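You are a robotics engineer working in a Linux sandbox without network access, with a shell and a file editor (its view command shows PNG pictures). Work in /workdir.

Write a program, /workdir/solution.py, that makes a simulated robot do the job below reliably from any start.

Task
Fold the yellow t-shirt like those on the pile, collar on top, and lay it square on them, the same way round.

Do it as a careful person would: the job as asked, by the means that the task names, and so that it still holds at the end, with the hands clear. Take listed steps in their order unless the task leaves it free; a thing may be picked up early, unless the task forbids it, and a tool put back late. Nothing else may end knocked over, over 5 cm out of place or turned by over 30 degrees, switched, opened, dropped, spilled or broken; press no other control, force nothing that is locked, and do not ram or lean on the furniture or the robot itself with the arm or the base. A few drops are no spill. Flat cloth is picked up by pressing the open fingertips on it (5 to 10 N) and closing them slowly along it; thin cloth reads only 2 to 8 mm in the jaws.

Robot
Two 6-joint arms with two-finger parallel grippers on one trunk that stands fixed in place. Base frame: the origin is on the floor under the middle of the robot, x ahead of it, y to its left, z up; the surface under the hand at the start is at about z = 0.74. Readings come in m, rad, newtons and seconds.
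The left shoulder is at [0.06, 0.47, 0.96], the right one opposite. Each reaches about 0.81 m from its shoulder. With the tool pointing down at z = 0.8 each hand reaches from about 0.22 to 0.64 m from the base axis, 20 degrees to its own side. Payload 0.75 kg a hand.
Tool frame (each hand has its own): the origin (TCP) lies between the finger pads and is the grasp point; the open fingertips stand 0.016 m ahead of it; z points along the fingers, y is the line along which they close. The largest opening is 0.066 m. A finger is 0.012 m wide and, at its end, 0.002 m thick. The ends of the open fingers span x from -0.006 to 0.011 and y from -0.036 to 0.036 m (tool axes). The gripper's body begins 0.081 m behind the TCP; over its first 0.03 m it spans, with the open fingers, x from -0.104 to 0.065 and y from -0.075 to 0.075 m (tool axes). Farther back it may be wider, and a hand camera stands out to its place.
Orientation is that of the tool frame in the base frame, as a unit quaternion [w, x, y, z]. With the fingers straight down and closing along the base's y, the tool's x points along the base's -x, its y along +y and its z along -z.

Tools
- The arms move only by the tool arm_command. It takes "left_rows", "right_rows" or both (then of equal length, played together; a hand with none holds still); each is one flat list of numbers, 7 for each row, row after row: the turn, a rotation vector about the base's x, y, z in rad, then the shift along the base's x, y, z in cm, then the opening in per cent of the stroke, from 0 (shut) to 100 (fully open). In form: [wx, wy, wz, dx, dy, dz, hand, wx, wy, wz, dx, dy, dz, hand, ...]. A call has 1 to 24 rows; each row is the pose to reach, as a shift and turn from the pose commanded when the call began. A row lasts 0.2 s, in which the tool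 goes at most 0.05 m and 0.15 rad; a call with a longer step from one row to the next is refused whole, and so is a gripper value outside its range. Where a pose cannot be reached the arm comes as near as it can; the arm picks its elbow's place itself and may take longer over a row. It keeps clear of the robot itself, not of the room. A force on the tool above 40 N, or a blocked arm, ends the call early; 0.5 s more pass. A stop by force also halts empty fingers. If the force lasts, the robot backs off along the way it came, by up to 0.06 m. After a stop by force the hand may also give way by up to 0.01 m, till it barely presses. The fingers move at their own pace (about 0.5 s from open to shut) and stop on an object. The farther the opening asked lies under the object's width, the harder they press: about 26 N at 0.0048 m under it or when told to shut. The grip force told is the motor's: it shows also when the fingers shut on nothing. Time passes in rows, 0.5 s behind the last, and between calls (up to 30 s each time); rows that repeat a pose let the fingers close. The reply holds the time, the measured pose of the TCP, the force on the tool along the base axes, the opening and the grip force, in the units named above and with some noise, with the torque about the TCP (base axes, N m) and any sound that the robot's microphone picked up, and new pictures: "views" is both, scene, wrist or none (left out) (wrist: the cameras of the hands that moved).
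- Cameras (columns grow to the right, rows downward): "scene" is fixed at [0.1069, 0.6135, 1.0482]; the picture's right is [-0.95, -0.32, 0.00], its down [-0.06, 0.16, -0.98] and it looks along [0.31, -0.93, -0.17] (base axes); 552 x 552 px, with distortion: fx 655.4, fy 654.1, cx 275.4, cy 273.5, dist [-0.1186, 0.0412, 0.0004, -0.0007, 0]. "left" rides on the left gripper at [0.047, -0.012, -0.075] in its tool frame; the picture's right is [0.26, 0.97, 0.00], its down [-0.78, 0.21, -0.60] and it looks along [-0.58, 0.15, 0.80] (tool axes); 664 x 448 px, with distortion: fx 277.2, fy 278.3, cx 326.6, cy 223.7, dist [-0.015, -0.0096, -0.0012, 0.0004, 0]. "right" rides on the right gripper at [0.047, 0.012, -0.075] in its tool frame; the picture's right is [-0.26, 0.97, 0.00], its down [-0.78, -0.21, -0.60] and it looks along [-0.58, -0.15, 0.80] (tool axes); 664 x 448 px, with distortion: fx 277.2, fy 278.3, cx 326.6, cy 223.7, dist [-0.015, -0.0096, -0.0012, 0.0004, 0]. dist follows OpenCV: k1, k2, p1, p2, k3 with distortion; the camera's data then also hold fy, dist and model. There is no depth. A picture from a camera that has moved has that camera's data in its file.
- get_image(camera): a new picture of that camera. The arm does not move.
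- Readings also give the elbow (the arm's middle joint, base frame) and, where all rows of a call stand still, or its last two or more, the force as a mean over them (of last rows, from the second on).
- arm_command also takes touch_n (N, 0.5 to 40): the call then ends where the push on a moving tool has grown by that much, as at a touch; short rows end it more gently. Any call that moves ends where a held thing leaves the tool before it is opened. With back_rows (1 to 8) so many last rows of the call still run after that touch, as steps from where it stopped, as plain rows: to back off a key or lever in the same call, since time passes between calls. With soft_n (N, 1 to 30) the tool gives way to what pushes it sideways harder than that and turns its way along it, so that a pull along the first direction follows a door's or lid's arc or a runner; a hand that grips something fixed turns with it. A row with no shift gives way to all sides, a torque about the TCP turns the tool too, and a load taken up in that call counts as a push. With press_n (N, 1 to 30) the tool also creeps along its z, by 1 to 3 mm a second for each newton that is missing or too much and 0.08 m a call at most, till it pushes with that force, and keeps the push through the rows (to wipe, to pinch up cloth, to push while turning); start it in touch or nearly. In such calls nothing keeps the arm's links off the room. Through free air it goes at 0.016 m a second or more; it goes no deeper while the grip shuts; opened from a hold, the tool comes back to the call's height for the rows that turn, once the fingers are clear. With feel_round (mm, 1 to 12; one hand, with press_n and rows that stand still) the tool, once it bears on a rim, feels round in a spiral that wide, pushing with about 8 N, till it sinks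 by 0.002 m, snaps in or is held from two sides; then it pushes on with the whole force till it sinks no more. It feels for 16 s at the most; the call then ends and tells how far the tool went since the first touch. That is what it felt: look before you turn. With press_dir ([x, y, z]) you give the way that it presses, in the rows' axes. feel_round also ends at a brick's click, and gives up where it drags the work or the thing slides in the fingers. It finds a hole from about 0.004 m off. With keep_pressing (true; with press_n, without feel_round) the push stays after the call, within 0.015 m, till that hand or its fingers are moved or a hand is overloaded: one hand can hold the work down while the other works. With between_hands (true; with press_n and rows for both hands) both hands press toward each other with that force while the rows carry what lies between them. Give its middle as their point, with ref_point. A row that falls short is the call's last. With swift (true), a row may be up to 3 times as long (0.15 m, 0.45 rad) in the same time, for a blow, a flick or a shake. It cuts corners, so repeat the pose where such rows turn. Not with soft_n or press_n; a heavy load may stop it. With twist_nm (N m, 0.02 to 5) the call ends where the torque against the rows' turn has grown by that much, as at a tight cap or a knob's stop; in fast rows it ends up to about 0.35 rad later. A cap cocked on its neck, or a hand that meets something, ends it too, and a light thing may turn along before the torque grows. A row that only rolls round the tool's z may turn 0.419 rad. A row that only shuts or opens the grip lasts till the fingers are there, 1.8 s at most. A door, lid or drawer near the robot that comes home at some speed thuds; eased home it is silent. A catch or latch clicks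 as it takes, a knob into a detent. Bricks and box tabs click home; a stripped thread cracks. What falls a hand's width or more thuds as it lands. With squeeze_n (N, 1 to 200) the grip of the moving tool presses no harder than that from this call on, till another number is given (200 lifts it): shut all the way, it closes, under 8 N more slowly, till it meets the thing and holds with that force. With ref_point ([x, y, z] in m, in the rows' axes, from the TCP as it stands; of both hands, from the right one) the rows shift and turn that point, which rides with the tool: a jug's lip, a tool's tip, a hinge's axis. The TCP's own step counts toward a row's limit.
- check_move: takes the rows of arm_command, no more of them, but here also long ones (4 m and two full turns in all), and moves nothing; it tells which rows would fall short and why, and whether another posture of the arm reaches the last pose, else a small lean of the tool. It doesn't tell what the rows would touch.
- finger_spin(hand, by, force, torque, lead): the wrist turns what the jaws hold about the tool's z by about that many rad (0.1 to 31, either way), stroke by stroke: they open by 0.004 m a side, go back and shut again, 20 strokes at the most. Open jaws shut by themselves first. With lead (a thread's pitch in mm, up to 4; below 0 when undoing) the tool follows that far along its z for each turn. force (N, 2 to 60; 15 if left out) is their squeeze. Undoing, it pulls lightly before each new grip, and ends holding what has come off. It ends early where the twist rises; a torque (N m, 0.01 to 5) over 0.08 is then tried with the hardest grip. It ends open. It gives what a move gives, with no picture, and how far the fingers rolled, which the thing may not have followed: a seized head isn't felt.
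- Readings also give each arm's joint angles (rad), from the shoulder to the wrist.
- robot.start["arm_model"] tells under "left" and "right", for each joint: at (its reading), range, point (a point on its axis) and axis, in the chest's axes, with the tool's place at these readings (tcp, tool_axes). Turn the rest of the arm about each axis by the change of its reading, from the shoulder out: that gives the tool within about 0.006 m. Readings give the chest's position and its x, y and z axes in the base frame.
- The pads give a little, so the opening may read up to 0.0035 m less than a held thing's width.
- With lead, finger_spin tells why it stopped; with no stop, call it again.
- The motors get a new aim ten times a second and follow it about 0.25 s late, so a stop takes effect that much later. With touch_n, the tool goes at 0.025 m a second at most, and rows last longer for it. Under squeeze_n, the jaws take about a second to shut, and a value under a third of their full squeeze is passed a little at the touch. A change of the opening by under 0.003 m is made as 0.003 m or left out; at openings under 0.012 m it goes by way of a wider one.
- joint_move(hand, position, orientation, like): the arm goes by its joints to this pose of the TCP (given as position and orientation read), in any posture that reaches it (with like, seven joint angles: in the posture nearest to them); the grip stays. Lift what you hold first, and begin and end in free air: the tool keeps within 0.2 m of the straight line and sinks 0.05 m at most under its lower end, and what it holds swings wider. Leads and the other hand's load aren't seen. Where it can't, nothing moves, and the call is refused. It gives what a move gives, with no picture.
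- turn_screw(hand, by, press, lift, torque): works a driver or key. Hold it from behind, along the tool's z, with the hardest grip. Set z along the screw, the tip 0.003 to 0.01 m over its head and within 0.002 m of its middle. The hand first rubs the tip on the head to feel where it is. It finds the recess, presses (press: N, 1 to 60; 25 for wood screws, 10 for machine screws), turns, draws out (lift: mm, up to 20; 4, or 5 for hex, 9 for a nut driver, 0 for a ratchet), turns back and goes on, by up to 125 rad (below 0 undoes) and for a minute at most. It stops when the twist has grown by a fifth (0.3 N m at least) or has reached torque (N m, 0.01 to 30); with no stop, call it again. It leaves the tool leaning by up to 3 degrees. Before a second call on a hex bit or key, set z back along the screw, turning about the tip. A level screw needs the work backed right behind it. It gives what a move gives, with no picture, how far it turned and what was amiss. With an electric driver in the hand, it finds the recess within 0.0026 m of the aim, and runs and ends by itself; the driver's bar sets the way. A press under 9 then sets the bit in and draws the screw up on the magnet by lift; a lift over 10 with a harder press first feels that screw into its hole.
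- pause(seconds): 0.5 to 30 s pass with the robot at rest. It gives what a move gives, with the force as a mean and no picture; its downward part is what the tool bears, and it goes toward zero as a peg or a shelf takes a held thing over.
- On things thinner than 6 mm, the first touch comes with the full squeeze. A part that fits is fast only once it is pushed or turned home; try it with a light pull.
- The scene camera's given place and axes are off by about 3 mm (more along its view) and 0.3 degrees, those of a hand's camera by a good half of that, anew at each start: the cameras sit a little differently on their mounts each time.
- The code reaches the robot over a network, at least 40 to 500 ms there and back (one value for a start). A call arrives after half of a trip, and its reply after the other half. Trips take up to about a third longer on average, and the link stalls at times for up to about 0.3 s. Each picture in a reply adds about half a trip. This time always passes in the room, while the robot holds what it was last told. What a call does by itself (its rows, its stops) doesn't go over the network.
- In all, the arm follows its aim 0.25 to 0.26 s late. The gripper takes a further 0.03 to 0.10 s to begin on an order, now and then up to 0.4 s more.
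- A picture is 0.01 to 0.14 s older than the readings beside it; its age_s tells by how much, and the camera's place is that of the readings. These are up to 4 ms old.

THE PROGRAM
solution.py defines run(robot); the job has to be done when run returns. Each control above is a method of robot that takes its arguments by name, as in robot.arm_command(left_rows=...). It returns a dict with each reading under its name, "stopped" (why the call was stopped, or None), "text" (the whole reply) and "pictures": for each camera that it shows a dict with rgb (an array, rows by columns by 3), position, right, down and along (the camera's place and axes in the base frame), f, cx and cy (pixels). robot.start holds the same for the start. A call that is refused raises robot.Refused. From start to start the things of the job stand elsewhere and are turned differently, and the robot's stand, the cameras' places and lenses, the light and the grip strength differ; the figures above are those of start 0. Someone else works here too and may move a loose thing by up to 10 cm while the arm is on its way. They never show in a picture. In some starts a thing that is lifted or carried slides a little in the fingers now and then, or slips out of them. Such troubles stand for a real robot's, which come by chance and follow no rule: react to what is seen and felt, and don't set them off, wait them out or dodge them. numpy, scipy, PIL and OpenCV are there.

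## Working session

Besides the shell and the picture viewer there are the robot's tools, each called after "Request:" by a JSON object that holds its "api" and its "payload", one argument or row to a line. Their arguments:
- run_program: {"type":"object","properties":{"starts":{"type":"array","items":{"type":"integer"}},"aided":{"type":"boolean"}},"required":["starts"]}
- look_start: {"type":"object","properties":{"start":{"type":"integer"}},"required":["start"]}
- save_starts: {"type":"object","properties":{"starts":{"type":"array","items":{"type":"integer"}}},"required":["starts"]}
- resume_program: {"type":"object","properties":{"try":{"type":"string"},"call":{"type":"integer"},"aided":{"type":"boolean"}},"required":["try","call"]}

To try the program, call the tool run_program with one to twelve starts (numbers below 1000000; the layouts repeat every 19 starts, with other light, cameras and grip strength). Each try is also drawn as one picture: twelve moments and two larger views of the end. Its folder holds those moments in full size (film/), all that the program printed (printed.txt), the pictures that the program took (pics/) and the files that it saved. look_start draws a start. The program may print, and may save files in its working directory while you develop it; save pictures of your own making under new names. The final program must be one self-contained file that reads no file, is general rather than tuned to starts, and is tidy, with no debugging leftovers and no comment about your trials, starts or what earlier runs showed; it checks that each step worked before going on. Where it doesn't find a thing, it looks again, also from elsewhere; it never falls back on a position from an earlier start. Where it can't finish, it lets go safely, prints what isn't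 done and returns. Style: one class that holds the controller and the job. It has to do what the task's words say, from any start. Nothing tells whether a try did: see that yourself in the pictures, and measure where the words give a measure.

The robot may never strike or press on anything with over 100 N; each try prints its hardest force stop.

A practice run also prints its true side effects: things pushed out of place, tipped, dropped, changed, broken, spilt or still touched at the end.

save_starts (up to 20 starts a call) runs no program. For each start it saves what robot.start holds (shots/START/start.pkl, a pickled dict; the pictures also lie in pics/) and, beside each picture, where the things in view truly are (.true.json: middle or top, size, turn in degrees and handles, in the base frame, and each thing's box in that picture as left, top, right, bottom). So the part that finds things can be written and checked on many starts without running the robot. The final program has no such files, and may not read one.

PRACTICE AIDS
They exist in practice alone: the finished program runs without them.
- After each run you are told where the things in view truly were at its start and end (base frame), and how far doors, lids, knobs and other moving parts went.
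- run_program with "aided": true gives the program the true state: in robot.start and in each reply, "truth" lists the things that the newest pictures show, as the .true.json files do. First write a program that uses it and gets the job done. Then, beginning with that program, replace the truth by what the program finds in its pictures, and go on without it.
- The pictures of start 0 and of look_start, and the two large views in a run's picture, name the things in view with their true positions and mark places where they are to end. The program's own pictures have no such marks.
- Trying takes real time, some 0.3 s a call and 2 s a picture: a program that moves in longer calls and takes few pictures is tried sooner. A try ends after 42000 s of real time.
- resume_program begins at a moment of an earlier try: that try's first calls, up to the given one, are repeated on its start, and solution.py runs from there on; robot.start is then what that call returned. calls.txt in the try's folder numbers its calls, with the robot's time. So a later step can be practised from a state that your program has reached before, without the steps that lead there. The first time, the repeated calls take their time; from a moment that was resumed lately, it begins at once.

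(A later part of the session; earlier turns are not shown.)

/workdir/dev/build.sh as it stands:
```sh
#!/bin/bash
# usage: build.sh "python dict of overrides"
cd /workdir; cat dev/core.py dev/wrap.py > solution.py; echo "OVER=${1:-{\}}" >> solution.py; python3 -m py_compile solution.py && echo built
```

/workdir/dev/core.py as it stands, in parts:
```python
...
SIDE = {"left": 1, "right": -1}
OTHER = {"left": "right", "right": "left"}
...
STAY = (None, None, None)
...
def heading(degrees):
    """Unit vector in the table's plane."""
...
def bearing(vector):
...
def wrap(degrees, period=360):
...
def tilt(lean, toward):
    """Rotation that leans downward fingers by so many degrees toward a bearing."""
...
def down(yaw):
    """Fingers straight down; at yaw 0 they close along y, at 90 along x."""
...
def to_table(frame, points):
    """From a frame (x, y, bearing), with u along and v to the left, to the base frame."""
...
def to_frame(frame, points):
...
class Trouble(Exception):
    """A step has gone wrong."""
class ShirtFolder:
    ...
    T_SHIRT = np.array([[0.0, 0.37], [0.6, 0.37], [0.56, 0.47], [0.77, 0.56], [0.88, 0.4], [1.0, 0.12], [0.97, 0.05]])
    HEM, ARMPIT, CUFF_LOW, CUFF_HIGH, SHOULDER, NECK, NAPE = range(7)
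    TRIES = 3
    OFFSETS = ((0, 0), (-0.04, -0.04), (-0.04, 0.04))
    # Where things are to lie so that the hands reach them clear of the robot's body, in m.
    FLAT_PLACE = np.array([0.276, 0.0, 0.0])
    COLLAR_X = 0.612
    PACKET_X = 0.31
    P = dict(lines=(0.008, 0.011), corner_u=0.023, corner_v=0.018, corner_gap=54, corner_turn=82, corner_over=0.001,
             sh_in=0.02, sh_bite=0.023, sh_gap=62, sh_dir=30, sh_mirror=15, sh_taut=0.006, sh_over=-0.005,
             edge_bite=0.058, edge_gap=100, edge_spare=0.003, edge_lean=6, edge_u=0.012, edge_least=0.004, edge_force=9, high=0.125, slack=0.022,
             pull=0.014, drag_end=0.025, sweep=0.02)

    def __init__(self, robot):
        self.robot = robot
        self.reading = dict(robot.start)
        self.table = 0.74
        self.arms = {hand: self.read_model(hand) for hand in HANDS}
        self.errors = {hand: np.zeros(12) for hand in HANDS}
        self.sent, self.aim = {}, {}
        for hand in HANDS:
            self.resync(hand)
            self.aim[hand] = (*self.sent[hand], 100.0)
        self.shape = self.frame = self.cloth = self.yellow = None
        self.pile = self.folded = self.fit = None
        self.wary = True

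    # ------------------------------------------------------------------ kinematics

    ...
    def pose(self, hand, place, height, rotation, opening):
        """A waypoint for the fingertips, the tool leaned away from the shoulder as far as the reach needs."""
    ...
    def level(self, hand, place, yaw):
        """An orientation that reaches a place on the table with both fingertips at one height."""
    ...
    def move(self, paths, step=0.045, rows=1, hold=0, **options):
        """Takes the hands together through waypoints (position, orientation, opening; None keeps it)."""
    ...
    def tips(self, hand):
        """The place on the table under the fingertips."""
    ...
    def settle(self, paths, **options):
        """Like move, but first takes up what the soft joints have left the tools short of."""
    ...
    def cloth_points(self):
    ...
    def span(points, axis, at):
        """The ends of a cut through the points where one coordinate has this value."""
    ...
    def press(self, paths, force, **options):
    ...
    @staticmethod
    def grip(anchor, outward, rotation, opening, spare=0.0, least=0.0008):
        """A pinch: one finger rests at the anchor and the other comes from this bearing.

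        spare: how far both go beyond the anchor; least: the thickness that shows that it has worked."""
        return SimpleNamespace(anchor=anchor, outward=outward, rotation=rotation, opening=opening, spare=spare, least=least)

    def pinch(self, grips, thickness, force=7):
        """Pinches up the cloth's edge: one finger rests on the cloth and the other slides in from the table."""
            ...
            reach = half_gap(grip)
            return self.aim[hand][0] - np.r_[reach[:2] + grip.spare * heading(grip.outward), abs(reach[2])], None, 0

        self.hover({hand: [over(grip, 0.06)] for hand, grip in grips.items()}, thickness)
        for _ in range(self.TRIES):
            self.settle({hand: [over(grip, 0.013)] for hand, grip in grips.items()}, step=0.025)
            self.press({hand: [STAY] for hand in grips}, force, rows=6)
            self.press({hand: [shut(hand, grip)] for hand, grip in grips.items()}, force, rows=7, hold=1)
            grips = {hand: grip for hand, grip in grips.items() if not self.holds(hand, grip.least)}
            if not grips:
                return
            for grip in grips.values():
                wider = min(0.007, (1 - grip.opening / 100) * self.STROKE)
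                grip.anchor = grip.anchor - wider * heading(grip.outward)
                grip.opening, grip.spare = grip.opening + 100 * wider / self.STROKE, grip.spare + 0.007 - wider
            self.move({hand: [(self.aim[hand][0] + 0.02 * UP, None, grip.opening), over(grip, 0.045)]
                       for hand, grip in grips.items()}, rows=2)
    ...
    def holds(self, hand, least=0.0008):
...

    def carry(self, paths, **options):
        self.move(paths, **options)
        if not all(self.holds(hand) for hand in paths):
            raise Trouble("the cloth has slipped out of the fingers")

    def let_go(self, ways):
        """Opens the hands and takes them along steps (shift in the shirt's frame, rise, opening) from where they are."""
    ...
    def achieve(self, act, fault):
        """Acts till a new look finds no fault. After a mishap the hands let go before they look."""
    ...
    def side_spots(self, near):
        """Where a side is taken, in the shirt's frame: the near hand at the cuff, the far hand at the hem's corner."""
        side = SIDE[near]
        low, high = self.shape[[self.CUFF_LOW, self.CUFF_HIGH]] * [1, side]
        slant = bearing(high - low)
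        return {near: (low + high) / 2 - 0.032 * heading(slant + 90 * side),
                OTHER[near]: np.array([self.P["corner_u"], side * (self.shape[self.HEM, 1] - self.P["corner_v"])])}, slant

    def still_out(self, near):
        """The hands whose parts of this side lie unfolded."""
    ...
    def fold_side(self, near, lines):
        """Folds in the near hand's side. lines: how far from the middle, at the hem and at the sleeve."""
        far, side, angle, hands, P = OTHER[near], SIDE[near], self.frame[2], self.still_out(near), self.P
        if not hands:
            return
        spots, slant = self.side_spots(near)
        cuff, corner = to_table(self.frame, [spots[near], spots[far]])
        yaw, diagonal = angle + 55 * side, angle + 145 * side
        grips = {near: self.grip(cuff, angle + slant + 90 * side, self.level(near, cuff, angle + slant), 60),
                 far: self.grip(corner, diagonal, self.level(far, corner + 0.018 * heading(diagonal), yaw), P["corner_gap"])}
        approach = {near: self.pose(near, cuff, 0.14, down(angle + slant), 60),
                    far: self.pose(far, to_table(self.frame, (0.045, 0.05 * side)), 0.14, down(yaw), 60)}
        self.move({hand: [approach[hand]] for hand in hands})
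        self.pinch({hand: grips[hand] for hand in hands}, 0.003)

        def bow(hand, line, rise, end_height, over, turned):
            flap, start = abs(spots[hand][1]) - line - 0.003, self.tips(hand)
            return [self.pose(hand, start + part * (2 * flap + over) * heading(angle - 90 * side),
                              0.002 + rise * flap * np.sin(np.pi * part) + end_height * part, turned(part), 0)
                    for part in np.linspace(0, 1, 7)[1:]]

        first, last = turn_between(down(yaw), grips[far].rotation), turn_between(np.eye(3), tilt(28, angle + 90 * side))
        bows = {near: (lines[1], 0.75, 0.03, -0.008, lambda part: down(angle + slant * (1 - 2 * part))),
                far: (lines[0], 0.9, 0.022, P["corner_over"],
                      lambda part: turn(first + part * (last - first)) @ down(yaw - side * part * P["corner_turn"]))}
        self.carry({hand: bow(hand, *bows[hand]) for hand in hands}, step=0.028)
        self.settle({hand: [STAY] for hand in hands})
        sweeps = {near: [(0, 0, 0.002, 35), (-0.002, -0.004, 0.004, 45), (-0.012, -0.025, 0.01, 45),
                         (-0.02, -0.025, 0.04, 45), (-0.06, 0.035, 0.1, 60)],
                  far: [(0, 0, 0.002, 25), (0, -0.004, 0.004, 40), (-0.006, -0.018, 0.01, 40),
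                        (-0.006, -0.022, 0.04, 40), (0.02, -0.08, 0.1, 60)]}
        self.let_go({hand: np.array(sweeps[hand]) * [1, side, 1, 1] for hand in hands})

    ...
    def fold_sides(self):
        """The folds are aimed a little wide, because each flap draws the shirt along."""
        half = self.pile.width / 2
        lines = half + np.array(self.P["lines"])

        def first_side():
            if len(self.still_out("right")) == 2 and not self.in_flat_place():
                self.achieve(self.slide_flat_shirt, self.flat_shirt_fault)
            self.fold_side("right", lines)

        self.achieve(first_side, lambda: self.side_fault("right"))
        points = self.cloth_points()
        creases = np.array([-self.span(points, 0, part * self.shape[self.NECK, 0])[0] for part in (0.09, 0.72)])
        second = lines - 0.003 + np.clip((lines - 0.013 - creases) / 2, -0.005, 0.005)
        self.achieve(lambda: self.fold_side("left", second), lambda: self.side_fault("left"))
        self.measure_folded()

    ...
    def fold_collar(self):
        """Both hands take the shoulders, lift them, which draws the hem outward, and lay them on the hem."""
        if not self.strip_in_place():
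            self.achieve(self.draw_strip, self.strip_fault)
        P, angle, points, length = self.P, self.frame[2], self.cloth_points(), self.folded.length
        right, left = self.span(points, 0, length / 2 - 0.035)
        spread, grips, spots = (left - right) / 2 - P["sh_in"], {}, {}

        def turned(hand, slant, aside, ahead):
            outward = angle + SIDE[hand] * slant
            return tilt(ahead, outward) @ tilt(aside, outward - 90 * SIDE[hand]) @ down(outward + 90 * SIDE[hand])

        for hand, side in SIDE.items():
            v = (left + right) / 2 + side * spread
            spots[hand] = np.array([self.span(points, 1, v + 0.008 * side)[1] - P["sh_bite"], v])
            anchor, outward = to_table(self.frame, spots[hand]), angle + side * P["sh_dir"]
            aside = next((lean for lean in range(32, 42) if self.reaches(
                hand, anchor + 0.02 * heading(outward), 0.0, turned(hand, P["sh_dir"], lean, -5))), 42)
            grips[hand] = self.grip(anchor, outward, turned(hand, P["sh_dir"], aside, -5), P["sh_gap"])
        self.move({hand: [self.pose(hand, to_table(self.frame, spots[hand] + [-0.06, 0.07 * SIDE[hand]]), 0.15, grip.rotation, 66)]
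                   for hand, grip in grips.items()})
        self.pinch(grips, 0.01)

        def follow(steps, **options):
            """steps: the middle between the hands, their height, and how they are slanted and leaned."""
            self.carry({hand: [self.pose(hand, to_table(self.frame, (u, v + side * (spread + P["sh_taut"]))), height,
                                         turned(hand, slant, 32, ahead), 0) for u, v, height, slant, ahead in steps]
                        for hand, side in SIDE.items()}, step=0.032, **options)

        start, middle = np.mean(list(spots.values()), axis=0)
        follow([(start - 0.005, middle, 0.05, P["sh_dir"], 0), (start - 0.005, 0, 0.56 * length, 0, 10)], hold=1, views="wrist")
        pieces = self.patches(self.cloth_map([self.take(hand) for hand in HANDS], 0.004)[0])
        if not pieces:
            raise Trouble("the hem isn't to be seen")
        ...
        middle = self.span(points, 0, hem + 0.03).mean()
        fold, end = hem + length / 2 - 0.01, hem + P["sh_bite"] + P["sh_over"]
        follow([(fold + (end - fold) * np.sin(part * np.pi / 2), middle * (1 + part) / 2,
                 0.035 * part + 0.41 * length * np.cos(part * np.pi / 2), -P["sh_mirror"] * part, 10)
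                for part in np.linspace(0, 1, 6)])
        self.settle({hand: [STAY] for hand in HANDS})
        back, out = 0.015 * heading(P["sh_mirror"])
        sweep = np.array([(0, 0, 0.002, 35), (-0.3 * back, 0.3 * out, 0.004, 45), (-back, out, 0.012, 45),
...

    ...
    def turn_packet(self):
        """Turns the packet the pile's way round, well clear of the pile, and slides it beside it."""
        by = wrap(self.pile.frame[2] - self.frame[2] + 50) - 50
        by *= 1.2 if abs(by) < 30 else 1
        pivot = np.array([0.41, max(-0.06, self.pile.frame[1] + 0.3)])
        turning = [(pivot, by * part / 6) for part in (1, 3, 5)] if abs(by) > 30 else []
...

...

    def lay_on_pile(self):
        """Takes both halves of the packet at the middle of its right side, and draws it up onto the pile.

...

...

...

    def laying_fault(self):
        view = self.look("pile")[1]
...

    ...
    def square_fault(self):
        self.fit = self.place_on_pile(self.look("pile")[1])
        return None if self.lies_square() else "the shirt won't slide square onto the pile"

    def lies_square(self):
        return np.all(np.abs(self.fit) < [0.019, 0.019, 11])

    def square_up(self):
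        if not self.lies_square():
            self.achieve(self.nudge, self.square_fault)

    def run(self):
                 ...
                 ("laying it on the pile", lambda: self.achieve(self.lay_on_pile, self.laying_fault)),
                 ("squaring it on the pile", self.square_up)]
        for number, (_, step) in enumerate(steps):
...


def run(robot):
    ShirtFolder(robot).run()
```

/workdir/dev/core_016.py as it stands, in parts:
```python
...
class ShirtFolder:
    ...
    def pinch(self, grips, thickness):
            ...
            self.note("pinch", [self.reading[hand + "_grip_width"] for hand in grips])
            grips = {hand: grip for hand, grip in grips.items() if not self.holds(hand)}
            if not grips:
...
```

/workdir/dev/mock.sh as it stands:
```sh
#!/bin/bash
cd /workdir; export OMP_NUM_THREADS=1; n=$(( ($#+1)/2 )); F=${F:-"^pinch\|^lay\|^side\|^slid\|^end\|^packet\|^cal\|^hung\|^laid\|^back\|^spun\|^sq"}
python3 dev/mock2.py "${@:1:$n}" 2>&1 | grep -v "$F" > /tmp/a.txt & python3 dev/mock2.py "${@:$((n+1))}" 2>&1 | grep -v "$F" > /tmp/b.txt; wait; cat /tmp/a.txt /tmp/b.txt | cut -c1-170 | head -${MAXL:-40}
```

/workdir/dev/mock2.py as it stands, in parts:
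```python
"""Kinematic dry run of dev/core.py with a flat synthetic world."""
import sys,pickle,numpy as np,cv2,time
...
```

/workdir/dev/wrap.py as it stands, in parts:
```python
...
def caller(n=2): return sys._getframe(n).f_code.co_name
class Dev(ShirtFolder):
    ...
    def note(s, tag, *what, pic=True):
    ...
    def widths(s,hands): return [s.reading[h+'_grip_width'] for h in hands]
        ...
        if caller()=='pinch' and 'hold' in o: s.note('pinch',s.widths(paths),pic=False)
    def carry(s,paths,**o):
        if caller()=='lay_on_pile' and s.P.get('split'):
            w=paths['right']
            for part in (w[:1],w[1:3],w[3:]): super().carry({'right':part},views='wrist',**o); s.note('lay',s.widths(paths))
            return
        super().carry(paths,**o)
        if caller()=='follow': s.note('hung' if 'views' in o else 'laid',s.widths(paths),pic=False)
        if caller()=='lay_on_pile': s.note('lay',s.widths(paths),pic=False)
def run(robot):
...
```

View /workdir/dev/s.png

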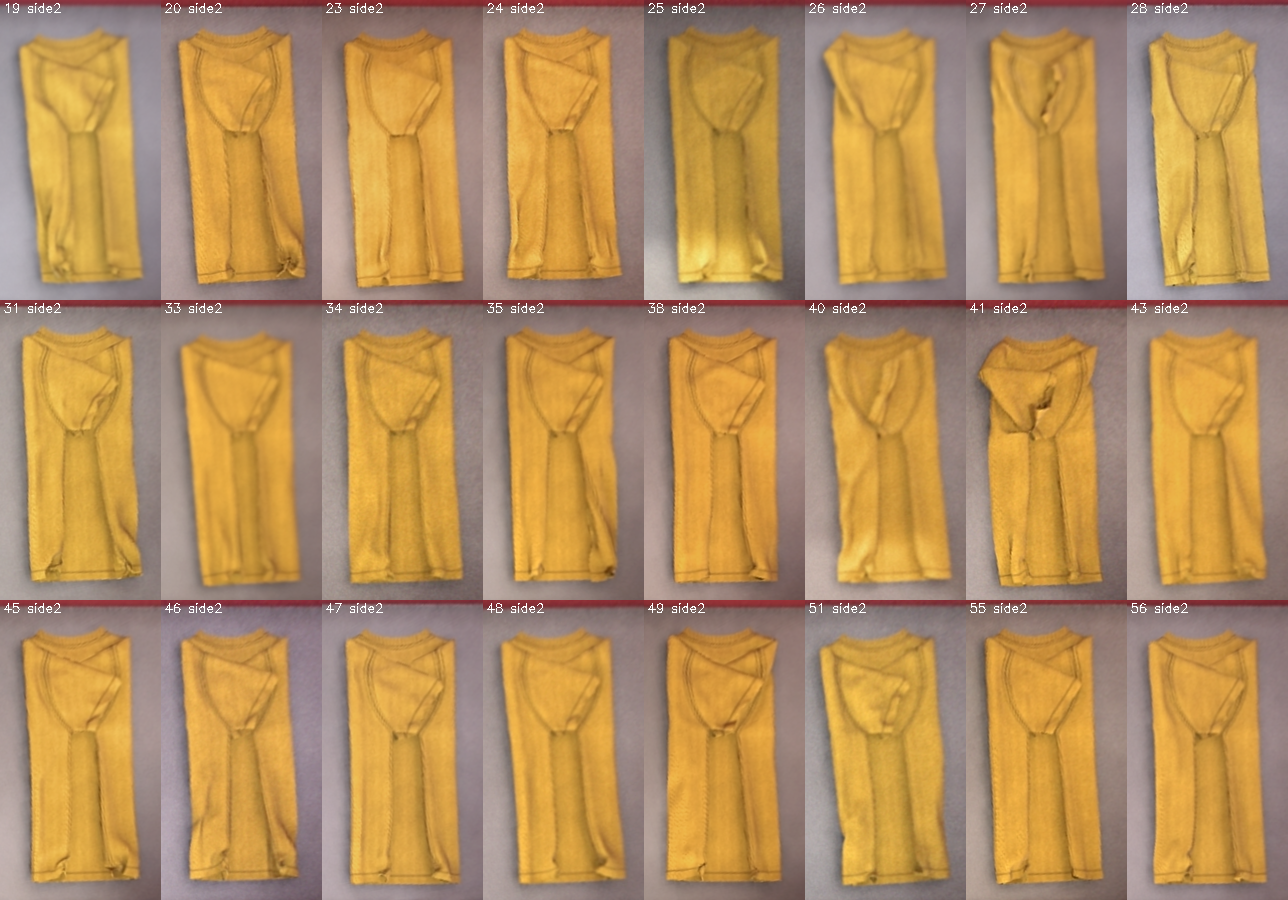

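```bash
cd /workdir && python3 - <<'E'
s=open('dev/core.py').read()
def rep(a,b,n=1):
    global s
    assert s.count(a)==n,(s.count(a),a)
    s=s.replace(a,b)
i=s.index("    P = dict(lines"); j=s.index("    def __init__")
s=s[:i]+'''    # How far in from its edges the cloth is pinched, in m; pairs are along and across the shirt.
    CUFF_BITE = 0.032
    CORNER_BITE = (0.023, 0.018)
    SHOULDER_BITE = (0.023, 0.02)
    PACKET_BITES = (0.058, 0.065, 0.072)
    BOTH_HALVES = 0.0062    # the least that the jaws read when they hold all layers of a packet
    PATS = ((0.015, -0.055), (-0.05, -0.055), (-0.05, 0.055), (0.015, 0.055))

'''+s[j:]
rep('''        self.wary = True

''','''        self.bites = list(self.PACKET_BITES)
        self.wary = True

''')
rep('''    def grip(anchor, outward, rotation, opening, spare=0.0, least=0.0008):
        """A pinch: one finger rests at the anchor and the other comes from this bearing.

        spare: how far both go beyond the anchor; least: the thickness that shows that it has worked."""
        return SimpleNamespace(anchor=anchor, outward=outward, rotation=rotation, opening=opening, spare=spare, least=least)
''','''    def grip(anchor, outward, rotation, opening, spare=0.0):
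        """A pinch: one finger rests at the anchor, the other comes from this bearing, both go so far beyond."""
        return SimpleNamespace(anchor=anchor, outward=outward, rotation=rotation, opening=opening, spare=spare)
''')
rep("if not self.holds(hand, grip.least)}","if not self.holds(hand)}")
rep('''        return {near: (low + high) / 2 - 0.032 * heading(slant + 90 * side),
                OTHER[near]: np.array([self.P["corner_u"], side * (self.shape[self.HEM, 1] - self.P["corner_v"])])}, slant
''','''        along, across = self.CORNER_BITE
        return {near: (low + high) / 2 - self.CUFF_BITE * heading(slant + 90 * side),
                OTHER[near]: np.array([along, side * (self.shape[self.HEM, 1] - across)])}, slant
''')
rep("far, side, angle, hands, P = OTHER[near], SIDE[near], self.frame[2], self.still_out(near), self.P","far, side, angle, hands = OTHER[near], SIDE[near], self.frame[2], self.still_out(near)")
rep('P["corner_gap"]','54'); rep('P["corner_over"]','0.001'); rep('P["corner_turn"]','82')
rep('''        half = self.pile.width / 2
        lines = half + np.array(self.P["lines"])
''','''        lines = self.pile.width / 2 + np.array([0.008, 0.011])
''')
rep('''        P, angle, points, length = self.P, self.frame[2], self.cloth_points(), self.folded.length
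''','''        angle, points, length = self.frame[2], self.cloth_points(), self.folded.length
        (bite, inset), first_slant, last_slant = self.SHOULDER_BITE, 30, -15
''')
rep('P["sh_in"]','inset'); rep('P["sh_bite"] + P["sh_over"]','bite - 0.005'); rep('P["sh_bite"]','bite'); rep('P["sh_dir"]','first_slant',4)
rep('P["sh_gap"]','62'); rep('P["sh_taut"]','0.006'); rep('-P["sh_mirror"] * part','last_slant * part'); rep('heading(P["sh_mirror"])','heading(-last_slant)')
rep("        by *= 1.2 if abs(by) < 30 else 1\n","        by += np.clip(by / 5, -10, 10)\n")
rep('''"""Turns the packet the pile's way round, well clear of the pile, and slides it beside it."""''','''"""Turns the packet the pile's way round and slides it beside the pile. The cloth lags behind the fingers."""''')
i=s.index("    def lay_on_pile"); j=s.index("    def laying_fault")
s=s[:i]+'''    def lift_side(self, along):
        """Pinches the packet's right side and lifts it a little. Gives how much of its width the fingers have taken.

        If only the upper half has come, that is put back, and the next pinch will be deeper."""
        hand, angle = "right", self.frame[2]
        bite = self.bites.pop(0)
        edge = np.median([self.span(self.cloth_points(), 0, u)[0] for u in np.linspace(-0.05, 0.07, 7)])
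        anchor = to_table(self.frame, (along, edge + bite))
        self.move({hand: [self.pose(hand, anchor, 0.16, down(angle), 100)]})
        leaned = tilt(6, angle + 90) @ self.level(hand, anchor, angle)
        self.pinch({hand: self.grip(anchor, angle - 90, leaned, 100, spare=0.003)}, 0.03, force=9)
        place = self.tips(hand) + 0.015 * heading(self.pile.frame[2] - 90)
        self.carry({hand: [self.pose(hand, place, 0.05, down(self.pile.frame[2]), 0)]}, step=0.025)
        if self.bites and not self.holds(hand, self.BOTH_HALVES):
            self.carry({hand: [self.pose(hand, place, 0.025, down(angle), 0)]}, step=0.025)
            self.release_side()
            raise Trouble("the fingers have only the packet's upper half")
        return bite

    def release_side(self):
        """Opens the right hand and brushes the pinched fold outward."""
        self.settle({"right": [STAY]})
        self.let_go({"right": [(0, 0, 0.001, 35), (0, -0.005, 0.002, 45), (0, -0.02, 0.008, 45), (0, -0.02, 0.04, 45),
                               (0, 0, 0.14, 100)]})

    def lay_on_pile(self):
        """Draws the packet by its right side up onto the pile.

        The hand stays high till the trailing edge is on top, so that the pile isn't dragged along."""
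        hand, pile, along = "right", self.pile, 0.012
        trail = self.folded.width - self.lift_side(along) + 0.014
        u, v = to_frame(pile.frame, self.tips(hand))
        goal, left, low, high = along + 0.004, self.folded.width / 2, pile.height + 0.025, pile.height + 0.09

        def across(height):
            """Where the hand is at this height when the trailing edge lies at the pile's left edge."""
            return left - np.sqrt(trail ** 2 - (height - low) ** 2) + 0.022 * (height - low) / (high - low)

        way = [((u + goal) / 2, v - 0.03, 0.75 * high), (goal, left + 0.02, high)]
        way += [(goal, across(height), height) for height in np.linspace(high, low, 3)]
        self.carry({hand: [self.pose(hand, to_table(pile.frame, (u, v)), height, down(pile.frame[2]), 0)
                           for u, v, height in way]}, step=0.025)
        self.frame = pile.frame
        self.release_side()

'''+s[j:]
rep('''    def square_up(self):
        if not self.lies_square():
            self.achieve(self.nudge, self.square_fault)
''','''    def pat(self, spot):
        def over(height):
            place = to_table(self.pile.frame, self.fit[:2] + spot)
            return {"right": [self.pose("right", place, self.pile.height + height, down(self.pile.frame[2]), 60)]}

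        self.move(over(0.085))
        self.settle(over(0.022), step=0.025)
        self.press({"right": [STAY]}, 3, rows=4)
        self.settle(over(0.085), step=0.03)

    def tidy_up(self):
        """Pats down the shirt's sides, which the lift has arched, and sets it square if it isn't."""
        for spot in self.PATS:
            self.pat(spot)
        if self.square_fault():
            self.achieve(self.nudge, self.square_fault)
''')
rep('''        return None if self.lies_square() else "the shirt won't slide square onto the pile"

    def lies_square(self):
        return np.all(np.abs(self.fit) < [0.019, 0.019, 11])
''','''        return None if np.all(np.abs(self.fit) < [0.021, 0.021, 11]) else "the shirt won't slide square onto the pile"
''')
rep('''("squaring it on the pile", self.square_up)''','''("smoothing and squaring it", self.tidy_up)''')
open('dev/core.py','w').write(s)
w=open('dev/wrap.py').read()
i=w.index("    def carry(s"); j=w.index("def run(robot)")
w=w[:i]+'''    def carry(s,paths,**o):
        super().carry(paths,**o)
        if caller()=='follow': s.note('hung' if 'views' in o else 'laid',s.widths(paths),pic=False)
        if caller() in('lay_on_pile','lift_side'): s.note('lay',s.widths(paths),pic=False)
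    def pat(s,spot):
        super().pat(spot); s.move({'right':[STAY]},views='wrist'); tr=[t for t in s.reading.get('truth') or [] if t['name']=='yellow t-shirt']
        s.note('pat',spot,*[[t['top_z'],t['centre'][2]] for t in tr],pic=False)
'''+w[j:]
open('dev/wrap.py','w').write(w)
E
grep -n 'P\[' dev/core.py; awk 'length>120' dev/core.py | wc -l; dev/build.sh "{}" && F="^xx" OMP_NUM_THREADS=1 timeout 550 dev/mock.sh 1 8 2>&1 | grep -v "^side\|^slid\|^back"; cat dev/margin.py | head -30; sed -n 1,75p dev/mock2.py | cut -c1-210
```

```text
19
built
Looking again: the fingers have only the packet's upper half.
Looking again: the fingers have only the packet's upper half.
Not done, because the shirt won't slide square onto the pile: smoothing and squaring it.
cal t=9 [0.741,0.195,-0.022,-0.002] pile [0.429,-0.442,24.933,0.229,0.183,0.032] key 1 
pinch1 t=29 [0.006,0.006]
pinch2 t=47 [0.006,0.006]
pinch3 t=77 [0.006,0.006]
packet t=89 [0.374,-0.002,179.478,0.212,0.164] None
spun t=108 [0.329,-0.22,20.555,0.209,0.165] [0.429,-0.442,24.905] None
pinch4 t=117 [0.006]
withdraw t=122 achieve Trouble("the fingers have only the packet's upper half")
spun2 t=129 [0.329,-0.22,20.555,0.209,0.165] [0.429,-0.442,24.925] None
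pinch5 t=138 [0.006]
withdraw2 t=143 achieve Trouble("the fingers have only the packet's upper half")
spun3 t=150 [0.329,-0.22,20.555,0.209,0.165] [0.429,-0.442,24.925] None
pinch6 t=159 [0.006]
sq1 t=170 [-0.004,-0.026,5.0]
pat t=178 [0.015,-0.055]
pat2 t=184 [-0.05,-0.055]
pat3 t=189 [-0.05,0.055]
pat4 t=195 [0.015,0.055]
sq2 t=198 [-0.004,-0.026,5.0]
sq3 t=211 [0.008,0.036,-5.0]
sq4 t=223 [-0.006,-0.036,5.0]
sq5 t=236 [0.006,0.036,-5.0]
withdraw3 t=236 run Trouble("the shirt won't slide square onto the pile")
start 1 time 237.5 cpu 14
Looking again: the fingers have only the packet's upper half.
Looking again: the fingers have only the packet's upper half.
Not done, because the shirt won't slide square onto the pile: smoothing and squaring it.
cal t=9 [0.741,0.195,-0.022,-0.017] pile [0.346,-0.434,-23.051,0.228,0.182,0.035] key 8 
pinch1 t=29 [0.006,0.006]
pinch2 t=47 [0.006,0.006]
import sys,pickle; sys.path.insert(0,'/workdir/dev')
import collections,numpy as np
from mock2 import *
res=collections.OrderedDict()
for k in sys.argv[1:]:
    m=Mock(int(k)); d=D(m); d.run(); last='start'
    for tag,rep,st in d.log[1:]:
        if tag!='call': last=tag if not tag.startswith('pinch') else last.rstrip('+')+'+'; continue
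        for h in HANDS:
            a=d.arms[h]; q=np.array(rep[h+'_joint angles'])[a.used]; mg=np.minimum(q-a.range[:,0],a.range[:,1]-q)
            res[last,h]=np.minimum(res.get((last,h),9),mg)
for k,v in res.items():
    if v.min()<.15: print(k,v.round(2))
"""Kinematic dry run of dev/core.py with a flat synthetic world."""
import sys,pickle,numpy as np,cv2,time
sys.path.insert(0,'/workdir/dev')
from kin import ik,fk,Rot
import core
from core import *
exec(open('/workdir/dev/base.py').read().split('PILES=')[1].split('\n')[0].join(['PILES=','']))
SHAPE=pickle.load(open('/tmp/cal_5.pkl','rb'))[3]
class Mock:
    class Refused(Exception): pass
    def __init__(s,k):
        s.start=pickle.load(open(f'/workdir/shots/{k}/start.pkl','rb')); s.t=0; s.k=k; s.n=0
        s.st={h:[np.array(s.start[h+'_position']),Rot.from_quat(np.roll(s.start[h+'_orientation'],-1)).as_matrix(),np.array(s.start[h+'_joint angles']),.066] for h in HANDS}
        s.mount={}
        for h in HANDS:
            c=s.start['pictures'][h]; p,R=s.st[h][:2]; s.mount[h]=(R.T@(c['position']-p),np.array([c[a] for a in('right','down','along')])@R)
        s.poly=to_table(np.array([.196,-.0223,0]),ShirtFolder.outline(SHAPE)); s.pile=np.array(PILES[k],float); s.top=.775
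        s.start['pictures'].update({h:s.render(h) for h in HANDS}); s.minq=9
    def render(s,h):
        c=dict(s.start['pictures'][h]); p,R=s.st[h][:2]; pos=p+R@s.mount[h][0]; ax=s.mount[h][1]@R.T
        c.update(position=pos,right=ax[0],down=ax[1],along=ax[2],dist=np.zeros(5)); im=np.full((448*2,664*2,3),110,np.uint8)
        K=np.array([[2*c['f'],0,2*c['cx']+.5],[0,2*c['fy'],2*c['cy']+.5],[0,0,1]])
        def draw(poly,z,col):
            q=np.vstack([np.linspace(a,b,40) for a,b in zip(poly,np.roll(poly,-1,0))]); q=(np.c_[q,np.full(len(q),z)]-pos)@ax.T; q=q[q[:,2]>.02]
            if len(q)>2: u=q@K.T; cv2.fillPoly(im,[np.clip(u[:,:2]/u[:,2:]*8,-1e6,1e6).astype(np.int32)],col,shift=3)
        draw(s.poly,getattr(s,'z',.742),(200,150,40))
        o=np.array([[-.112,.09],[.095,.09],[.115,.05],[.108,0],[.115,-.05],[.095,-.09],[-.112,-.09]])
        draw(to_table(s.pile,o),s.top-.008,(200,150,40)); draw(to_table(s.pile,[[-.112,.04],[-.02,.04],[-.02,-.04],[-.112,-.04]]),s.top,(60,45,40))
        c['rgb']=cv2.resize(im,(664,448),interpolation=cv2.INTER_AREA); return c
    def arm_command(s,views=None,press_n=None,**kw):
        s.n+=1; moved=[]
        for h in HANDS:
            rows=kw.get(h+'_rows')
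            if rows is None: continue
            moved.append(h); rows=np.array(rows).reshape(-1,7); assert len(rows)<=24; p0,R0,q,w=s.st[h]; pp,RR=p0,R0; n=len(rows)
            for i,r in enumerate(rows):
                p=p0+r[3:6]/100; R=Rot.from_rotvec(r[:3]).as_matrix()@R0
                assert np.linalg.norm(p-pp)<=.0501 and Rot.from_matrix(R@RR.T).magnitude()<=.1501
                pp,RR=p,R; q1,e=ik(h,p,R,q)
                if e>1e-3 or abs(q1-q).max()>.45: print('  call',s.n,h,'row',i,'err %.3f'%e,'jump %.2f'%abs(q1-q).max(),p.round(3),q1.round(2))
                q=q1
            if press_n: p=p.copy(); p[2]=min(p[2],.758); q,e=ik(h,p,R,q)
            s.st[h]=[p,R,q,max(r[6]*.00066,.006)]
        s.t+=n*.2+.5
        out=dict(s.start); out.update(time=s.t,text='time',stopped=None,pictures={h:s.render(h) for h in moved} if views else {})
        for h in s.st:
            out[h+'_position']=s.st[h][0].tolist(); out[h+'_orientation']=np.roll(Rot.from_matrix(s.st[h][1]).as_quat(),1).tolist(); out[h+'_joint angles']=s.st[h][2].tolist(); out[h+'_grip_width']=s.st[h][3]
        return out
    def get_image(s,camera):
        out={k:v for k,v in s.start.items() if k=='time'}; out.update(time=s.t,pictures={camera:s.start['pictures']['scene'] if camera=='scene' else s.render(camera)}); return out
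import os; os.makedirs('/tmp/mk%d'%os.getpid(),exist_ok=True); os.chdir('/tmp/mk%d'%os.getpid())
ns={}; exec(open('/workdir/solution.py').read(),ns)
class D(ns['Dev']):
    def shape_as(s,f): s.robot.poly=to_table(s.W,f(s.outline(SHAPE)))
    def slide_flat_shirt(s): super().slide_flat_shirt(); s.W=s.FLAT_PLACE-[.002,.005,0]; s.shape_as(lambda o:o)
    def fold_side(s,near,lines):
        super().fold_side(near,lines); s.W=s.W-[.004,.005,0]; s.shape_as(lambda o:np.c_[o[:,0],np.clip(o[:,1],-.088,.088 if near=='left' else 1)])
    def shove(s,way,*a):
        super().shove(way,*a); r=s.robot; r.poly=to_table(np.r_[way[-1][0],way[-1][1]*.97],r.poly-way[0][0])
    def carry(s,paths,**o):
        r=s.robot; who=sys._getframe(1).f_code.co_name
        if who=='follow' and 'views' in o: r.poly=r.poly+[.09,0]
        ShirtFolder.carry(s,paths,**o)
        if who=='follow' and 'views' not in o: r.poly=np.c_[np.minimum(r.poly[:,0],r.poly[:,0].min()+.215),r.poly[:,1]]
        if who=='lay_on_pile': r.poly=to_table(r.pile+[.005,-.014,5],to_frame(s.folded.frame,r.poly)); r.z=.79
if __name__=='__main__':
    cv2.setNumThreads(1)
    for k in sys.argv[1:]:
        m=Mock(int(k)); t=time.process_time(); d=D(m); d.run(); d.nt.close(); print(open('notes.txt').read(),end=''); print('start',k,'time %.1f cpu %.0f'%(m.t,time.process_time()-t))
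```

```bash
cd /workdir && sed -i 's/max(r\[6\]\*.00066,.006)/max(r[6]*.00066,.007)/; s/r.pile+\[.005,-.014,5\]/r.pile+[.005,0,2]/' dev/mock2.py && (OMP_NUM_THREADS=1 timeout 500 python3 dev/margin.py 8 5 4 2>&1 | tail -30 > /tmp/m1.txt & OMP_NUM_THREADS=1 timeout 500 python3 dev/margin.py 1 2 13 2>&1 | tail -30 > /tmp/m2.txt; wait; cat /tmp/m1.txt /tmp/m2.txt | cut -c1-160); cp dev/core.py dev/core_022.py
```

```text
The shirt lies folded on the pile.
The shirt lies folded on the pile.
The shirt lies folded on the pile.
('cal', 'left') [2.39 0.11 0.77 2.29 0.21 2.32]
('cal', 'right') [2.47 0.1  0.75 2.3  0.21 2.43]
('slid', 'left') [1.77 0.1  0.74 2.85 0.78 2.62]
('slid', 'right') [2.58 0.13 0.74 2.99 0.78 2.  ]
('slid+', 'right') [2.32 0.14 0.77 2.31 0.22 2.85]
('side1', 'left') [2.54 0.13 0.75 2.97 0.82 1.96]
('side1', 'right') [1.78 0.11 0.74 2.91 0.73 2.67]
('side1+', 'left') [2.29 0.12 0.74 2.3  0.23 2.52]
The shirt lies folded on the pile.
The shirt lies folded on the pile.
The shirt lies folded on the pile.
('cal', 'left') [2.39 0.11 0.77 2.29 0.21 2.32]
('cal', 'right') [2.47 0.12 0.78 2.3  0.21 2.43]
('slid', 'left') [1.77 0.1  0.75 2.85 0.78 2.62]
('slid', 'right') [2.58 0.13 0.74 2.99 0.78 2.  ]
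('slid+', 'right') [2.32 0.13 0.75 2.31 0.22 2.85]
('side1', 'left') [2.54 0.13 0.75 2.97 0.82 1.96]
('side1', 'right') [1.78 0.11 0.74 2.91 0.72 2.67]
('side1+', 'left') [2.29 0.12 0.75 2.3  0.23 2.52]
```

Request:
{"api": "run_program", "payload": {
  "starts": [57,58,59,60,61,63,65,66,67,69,71,73],
  "aided": true
}}

```text
start 57: the program ran to its end; ended at 172 s after 89 calls; force stops 0; side effects: none; picture: runs/022_start57/film.png
truly, at the start (base frame, m): yellow t-shirt middle [0.428, -0.022, 0.742], its own corners (two of the hem, then the upper outer ends) [[0.197, -0.189, 0.742], [0.197, 0.144, 0.742], [0.543, 0.23, 0.743], [0.543, -0.274, 0.743]], the middle of its top edge [0.631, -0.022, 0.742], 100% lying open; folded yellow t-shirt middle [0.365, -0.436, 0.771], turned -89.0 degrees; folded yellow t-shirt middle [0.376, -0.443, 0.75], turned -91.0 degrees
truly, at the end (base frame, m): yellow t-shirt middle [0.36, -0.438, 0.793], its own corners (two of the hem, then the upper outer ends) [[0.451, -0.391, 0.791], [0.45, -0.471, 0.804], [0.356, -0.528, 0.793], [0.38, -0.467, 0.797]], the middle of its top edge [0.467, -0.439, 0.785], 27% lying open
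The shirt lies folded on the pile.

start 58: the program ran to its end; ended at 179 s after 88 calls; force stops 0; side effects: none; picture: runs/022_start58/film.png
truly, at the start (base frame, m): yellow t-shirt middle [0.428, -0.022, 0.742], its own corners (two of the hem, then the upper outer ends) [[0.197, -0.189, 0.742], [0.197, 0.144, 0.742], [0.543, 0.23, 0.743], [0.543, -0.274, 0.743]], the middle of its top edge [0.631, -0.022, 0.742], 100% lying open; folded yellow t-shirt middle [0.428, -0.442, 0.771], turned -65.0 degrees; folded yellow t-shirt middle [0.44, -0.446, 0.75], turned -68.0 degrees
truly, at the end (base frame, m): yellow t-shirt middle [0.424, -0.444, 0.794], its own corners (two of the hem, then the upper outer ends) [[0.488, -0.353, 0.791], [0.517, -0.439, 0.798], [0.465, -0.53, 0.785], [0.413, -0.422, 0.786]], the middle of its top edge [0.517, -0.406, 0.788], 28% lying open
The shirt lies folded on the pile.

start 59: the program ran to its end; ended at 174 s after 88 calls; force stops 0; side effects: none; picture: runs/022_start59/film.png
truly, at the start (base frame, m): yellow t-shirt middle [0.428, -0.022, 0.742], its own corners (two of the hem, then the upper outer ends) [[0.197, -0.189, 0.742], [0.197, 0.144, 0.742], [0.543, 0.23, 0.743], [0.543, -0.274, 0.743]], the middle of its top edge [0.631, -0.022, 0.742], 100% lying open; folded yellow t-shirt middle [0.326, -0.366, 0.771], turned -85.0 degrees; folded yellow t-shirt middle [0.34, -0.37, 0.75], turned -88.0 degrees
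truly, at the end (base frame, m): yellow t-shirt middle [0.317, -0.368, 0.794], its own corners (two of the hem, then the upper outer ends) [[0.399, -0.303, 0.794], [0.407, -0.392, 0.799], [0.336, -0.451, 0.794], [0.317, -0.321, 0.796]], the middle of its top edge [0.424, -0.351, 0.784], 28% lying open
The shirt lies folded on the pile.

start 60: the program ran to its end; ended at 184 s after 89 calls; force stops 0; side effects: none; picture: runs/022_start60/film.png
truly, at the start (base frame, m): yellow t-shirt middle [0.428, -0.022, 0.742], its own corners (two of the hem, then the upper outer ends) [[0.197, -0.189, 0.742], [0.197, 0.144, 0.742], [0.543, 0.23, 0.743], [0.543, -0.274, 0.743]], the middle of its top edge [0.631, -0.022, 0.742], 100% lying open; folded yellow t-shirt middle [0.39, -0.423, 0.771], turned -99.0 degrees; folded yellow t-shirt middle [0.398, -0.438, 0.75], turned -101.0 degrees
truly, at the end (base frame, m): yellow t-shirt middle [0.393, -0.421, 0.794], its own corners (two of the hem, then the upper outer ends) [[0.487, -0.415, 0.788], [0.454, -0.519, 0.794], [0.343, -0.502, 0.789], [0.402, -0.374, 0.791]], the middle of its top edge [0.496, -0.457, 0.787], 28% lying open
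The shirt lies folded on the pile.

start 61: the program ran to its end; ended at 175 s after 88 calls; force stops 0; side effects: none; picture: runs/022_start61/film.png
truly, at the start (base frame, m): yellow t-shirt middle [0.428, -0.022, 0.742], its own corners (two of the hem, then the upper outer ends) [[0.197, -0.189, 0.742], [0.197, 0.144, 0.742], [0.543, 0.23, 0.743], [0.543, -0.274, 0.743]], the middle of its top edge [0.631, -0.022, 0.742], 100% lying open
truly, at the end (base frame, m): yellow t-shirt middle [0.347, -0.456, 0.794], its own corners (two of the hem, then the upper outer ends) [[0.443, -0.398, 0.791], [0.437, -0.46, 0.796], [0.297, -0.525, 0.789], [0.359, -0.437, 0.787]], the middle of its top edge [0.458, -0.451, 0.79], 28% lying open
The shirt lies folded on the pile.

start 63: the program ran to its end; ended at 181 s after 88 calls; force stops 0; side effects: none; picture: runs/022_start63/film.png
truly, at the start (base frame, m): yellow t-shirt middle [0.428, -0.022, 0.742], its own corners (two of the hem, then the upper outer ends) [[0.197, -0.189, 0.742], [0.197, 0.144, 0.742], [0.543, 0.23, 0.743], [0.543, -0.274, 0.743]], the middle of its top edge [0.631, -0.022, 0.742], 100% lying open; folded yellow t-shirt middle [0.411, -0.396, 0.771], turned -87.0 degrees
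truly, at the end (base frame, m): yellow t-shirt middle [0.409, -0.401, 0.794], its own corners (two of the hem, then the upper outer ends) [[0.499, -0.363, 0.796], [0.5, -0.428, 0.797], [0.398, -0.498, 0.785], [0.404, -0.361, 0.793]], the middle of its top edge [0.518, -0.4, 0.788], 27% lying open
The shirt lies folded on the pile.

start 65: the program ran to its end; ended at 203 s after 89 calls; force stops 0; side effects: none; picture: runs/022_start65/film.png
truly, at the start (base frame, m): yellow t-shirt middle [0.428, -0.022, 0.742], its own corners (two of the hem, then the upper outer ends) [[0.197, -0.189, 0.742], [0.197, 0.144, 0.742], [0.543, 0.23, 0.743], [0.543, -0.274, 0.743]], the middle of its top edge [0.631, -0.022, 0.742], 100% lying open; folded yellow t-shirt middle [0.345, -0.434, 0.771], turned -113.0 degrees; folded yellow t-shirt middle [0.35, -0.44, 0.75], turned -116.0 degrees
truly, at the end (base frame, m): yellow t-shirt middle [0.338, -0.434, 0.794], its own corners (two of the hem, then the upper outer ends) [[0.443, -0.427, 0.79], [0.405, -0.491, 0.802], [0.343, -0.482, 0.791], [0.349, -0.416, 0.786]], the middle of its top edge [0.433, -0.482, 0.789], 27% lying open
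The shirt lies folded on the pile.

start 66: the program ran to its end; ended at 178 s after 88 calls; force stops 0; side effects: none; picture: runs/022_start66/film.png
truly, at the start (base frame, m): yellow t-shirt middle [0.428, -0.022, 0.742], its own corners (two of the hem, then the upper outer ends) [[0.197, -0.189, 0.742], [0.197, 0.144, 0.742], [0.543, 0.23, 0.743], [0.543, -0.274, 0.743]], the middle of its top edge [0.631, -0.022, 0.742], 100% lying open; folded yellow t-shirt middle [0.42, -0.429, 0.771], turned -78.0 degrees; folded yellow t-shirt middle [0.433, -0.428, 0.75], turned -81.0 degrees
truly, at the end (base frame, m): yellow t-shirt middle [0.416, -0.426, 0.793], its own corners (two of the hem, then the upper outer ends) [[0.491, -0.357, 0.791], [0.496, -0.433, 0.797], [0.433, -0.453, 0.789], [0.398, -0.38, 0.795]], the middle of its top edge [0.524, -0.406, 0.783], 28% lying open
The shirt lies folded on the pile.

start 67: the program ran to its end; ended at 182 s after 88 calls; force stops 0; side effects: none; picture: runs/022_start67/film.png
truly, at the start (base frame, m): yellow t-shirt middle [0.428, -0.022, 0.742], its own corners (two of the hem, then the upper outer ends) [[0.197, -0.189, 0.742], [0.197, 0.144, 0.742], [0.543, 0.23, 0.743], [0.543, -0.274, 0.743]], the middle of its top edge [0.631, -0.022, 0.742], 100% lying open; folded yellow t-shirt middle [0.378, -0.439, 0.771], turned -67.0 degrees; folded yellow t-shirt middle [0.391, -0.442, 0.75], turned -70.0 degrees
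truly, at the end (base frame, m): yellow t-shirt middle [0.375, -0.45, 0.794], its own corners (two of the hem, then the upper outer ends) [[0.442, -0.369, 0.792], [0.468, -0.44, 0.796], [0.356, -0.478, 0.787], [0.34, -0.427, 0.787]], the middle of its top edge [0.477, -0.401, 0.784], 28% lying open
The shirt lies folded on the pile.

start 69: the program ran to its end; ended at 195 s after 89 calls; force stops 0; side effects: none; picture: runs/022_start69/film.png
truly, at the start (base frame, m): yellow t-shirt middle [0.428, -0.022, 0.742], its own corners (two of the hem, then the upper outer ends) [[0.197, -0.189, 0.742], [0.197, 0.144, 0.742], [0.543, 0.23, 0.743], [0.543, -0.274, 0.743]], the middle of its top edge [0.631, -0.022, 0.742], 100% lying open; folded yellow t-shirt middle [0.408, -0.432, 0.771], turned -93.0 degrees; folded yellow t-shirt middle [0.418, -0.443, 0.75], turned -95.0 degrees
truly, at the end (base frame, m): yellow t-shirt middle [0.404, -0.426, 0.793], its own corners (two of the hem, then the upper outer ends) [[0.499, -0.386, 0.791], [0.478, -0.473, 0.796], [0.412, -0.497, 0.791], [0.386, -0.368, 0.791]], the middle of its top edge [0.513, -0.441, 0.787], 29% lying open
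The shirt lies folded on the pile.

start 71: the program ran to its end; ended at 171 s after 88 calls; force stops 0; side effects: none; picture: runs/022_start71/film.png
truly, at the start (base frame, m): yellow t-shirt middle [0.428, -0.022, 0.742], its own corners (two of the hem, then the upper outer ends) [[0.197, -0.189, 0.742], [0.197, 0.144, 0.742], [0.543, 0.23, 0.743], [0.543, -0.274, 0.743]], the middle of its top edge [0.631, -0.022, 0.742], 100% lying open; folded yellow t-shirt middle [0.382, -0.425, 0.771], turned -73.0 degrees; folded yellow t-shirt middle [0.395, -0.425, 0.75], turned -75.0 degrees
truly, at the end (base frame, m): yellow t-shirt middle [0.38, -0.421, 0.794], its own corners (two of the hem, then the upper outer ends) [[0.447, -0.368, 0.796], [0.472, -0.439, 0.791], [0.398, -0.504, 0.795], [0.427, -0.393, 0.786]], the middle of its top edge [0.488, -0.406, 0.784], 28% lying open
The shirt lies folded on the pile.

start 73: the program ran to its end; ended at 186 s after 89 calls; force stops 0; side effects: none; picture: runs/022_start73/film.png
truly, at the start (base frame, m): yellow t-shirt middle [0.428, -0.022, 0.742], its own corners (two of the hem, then the upper outer ends) [[0.197, -0.189, 0.742], [0.197, 0.144, 0.742], [0.543, 0.23, 0.743], [0.543, -0.274, 0.743]], the middle of its top edge [0.631, -0.022, 0.742], 100% lying open; folded yellow t-shirt middle [0.402, -0.404, 0.771], turned -93.0 degrees; folded yellow t-shirt middle [0.412, -0.415, 0.75], turned -95.0 degrees
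truly, at the end (base frame, m): yellow t-shirt middle [0.394, -0.407, 0.794], its own corners (two of the hem, then the upper outer ends) [[0.486, -0.36, 0.792], [0.475, -0.448, 0.798], [0.393, -0.485, 0.793], [0.411, -0.4, 0.786]], the middle of its top edge [0.503, -0.414, 0.783], 28% lying open
The shirt lies folded on the pile.
```

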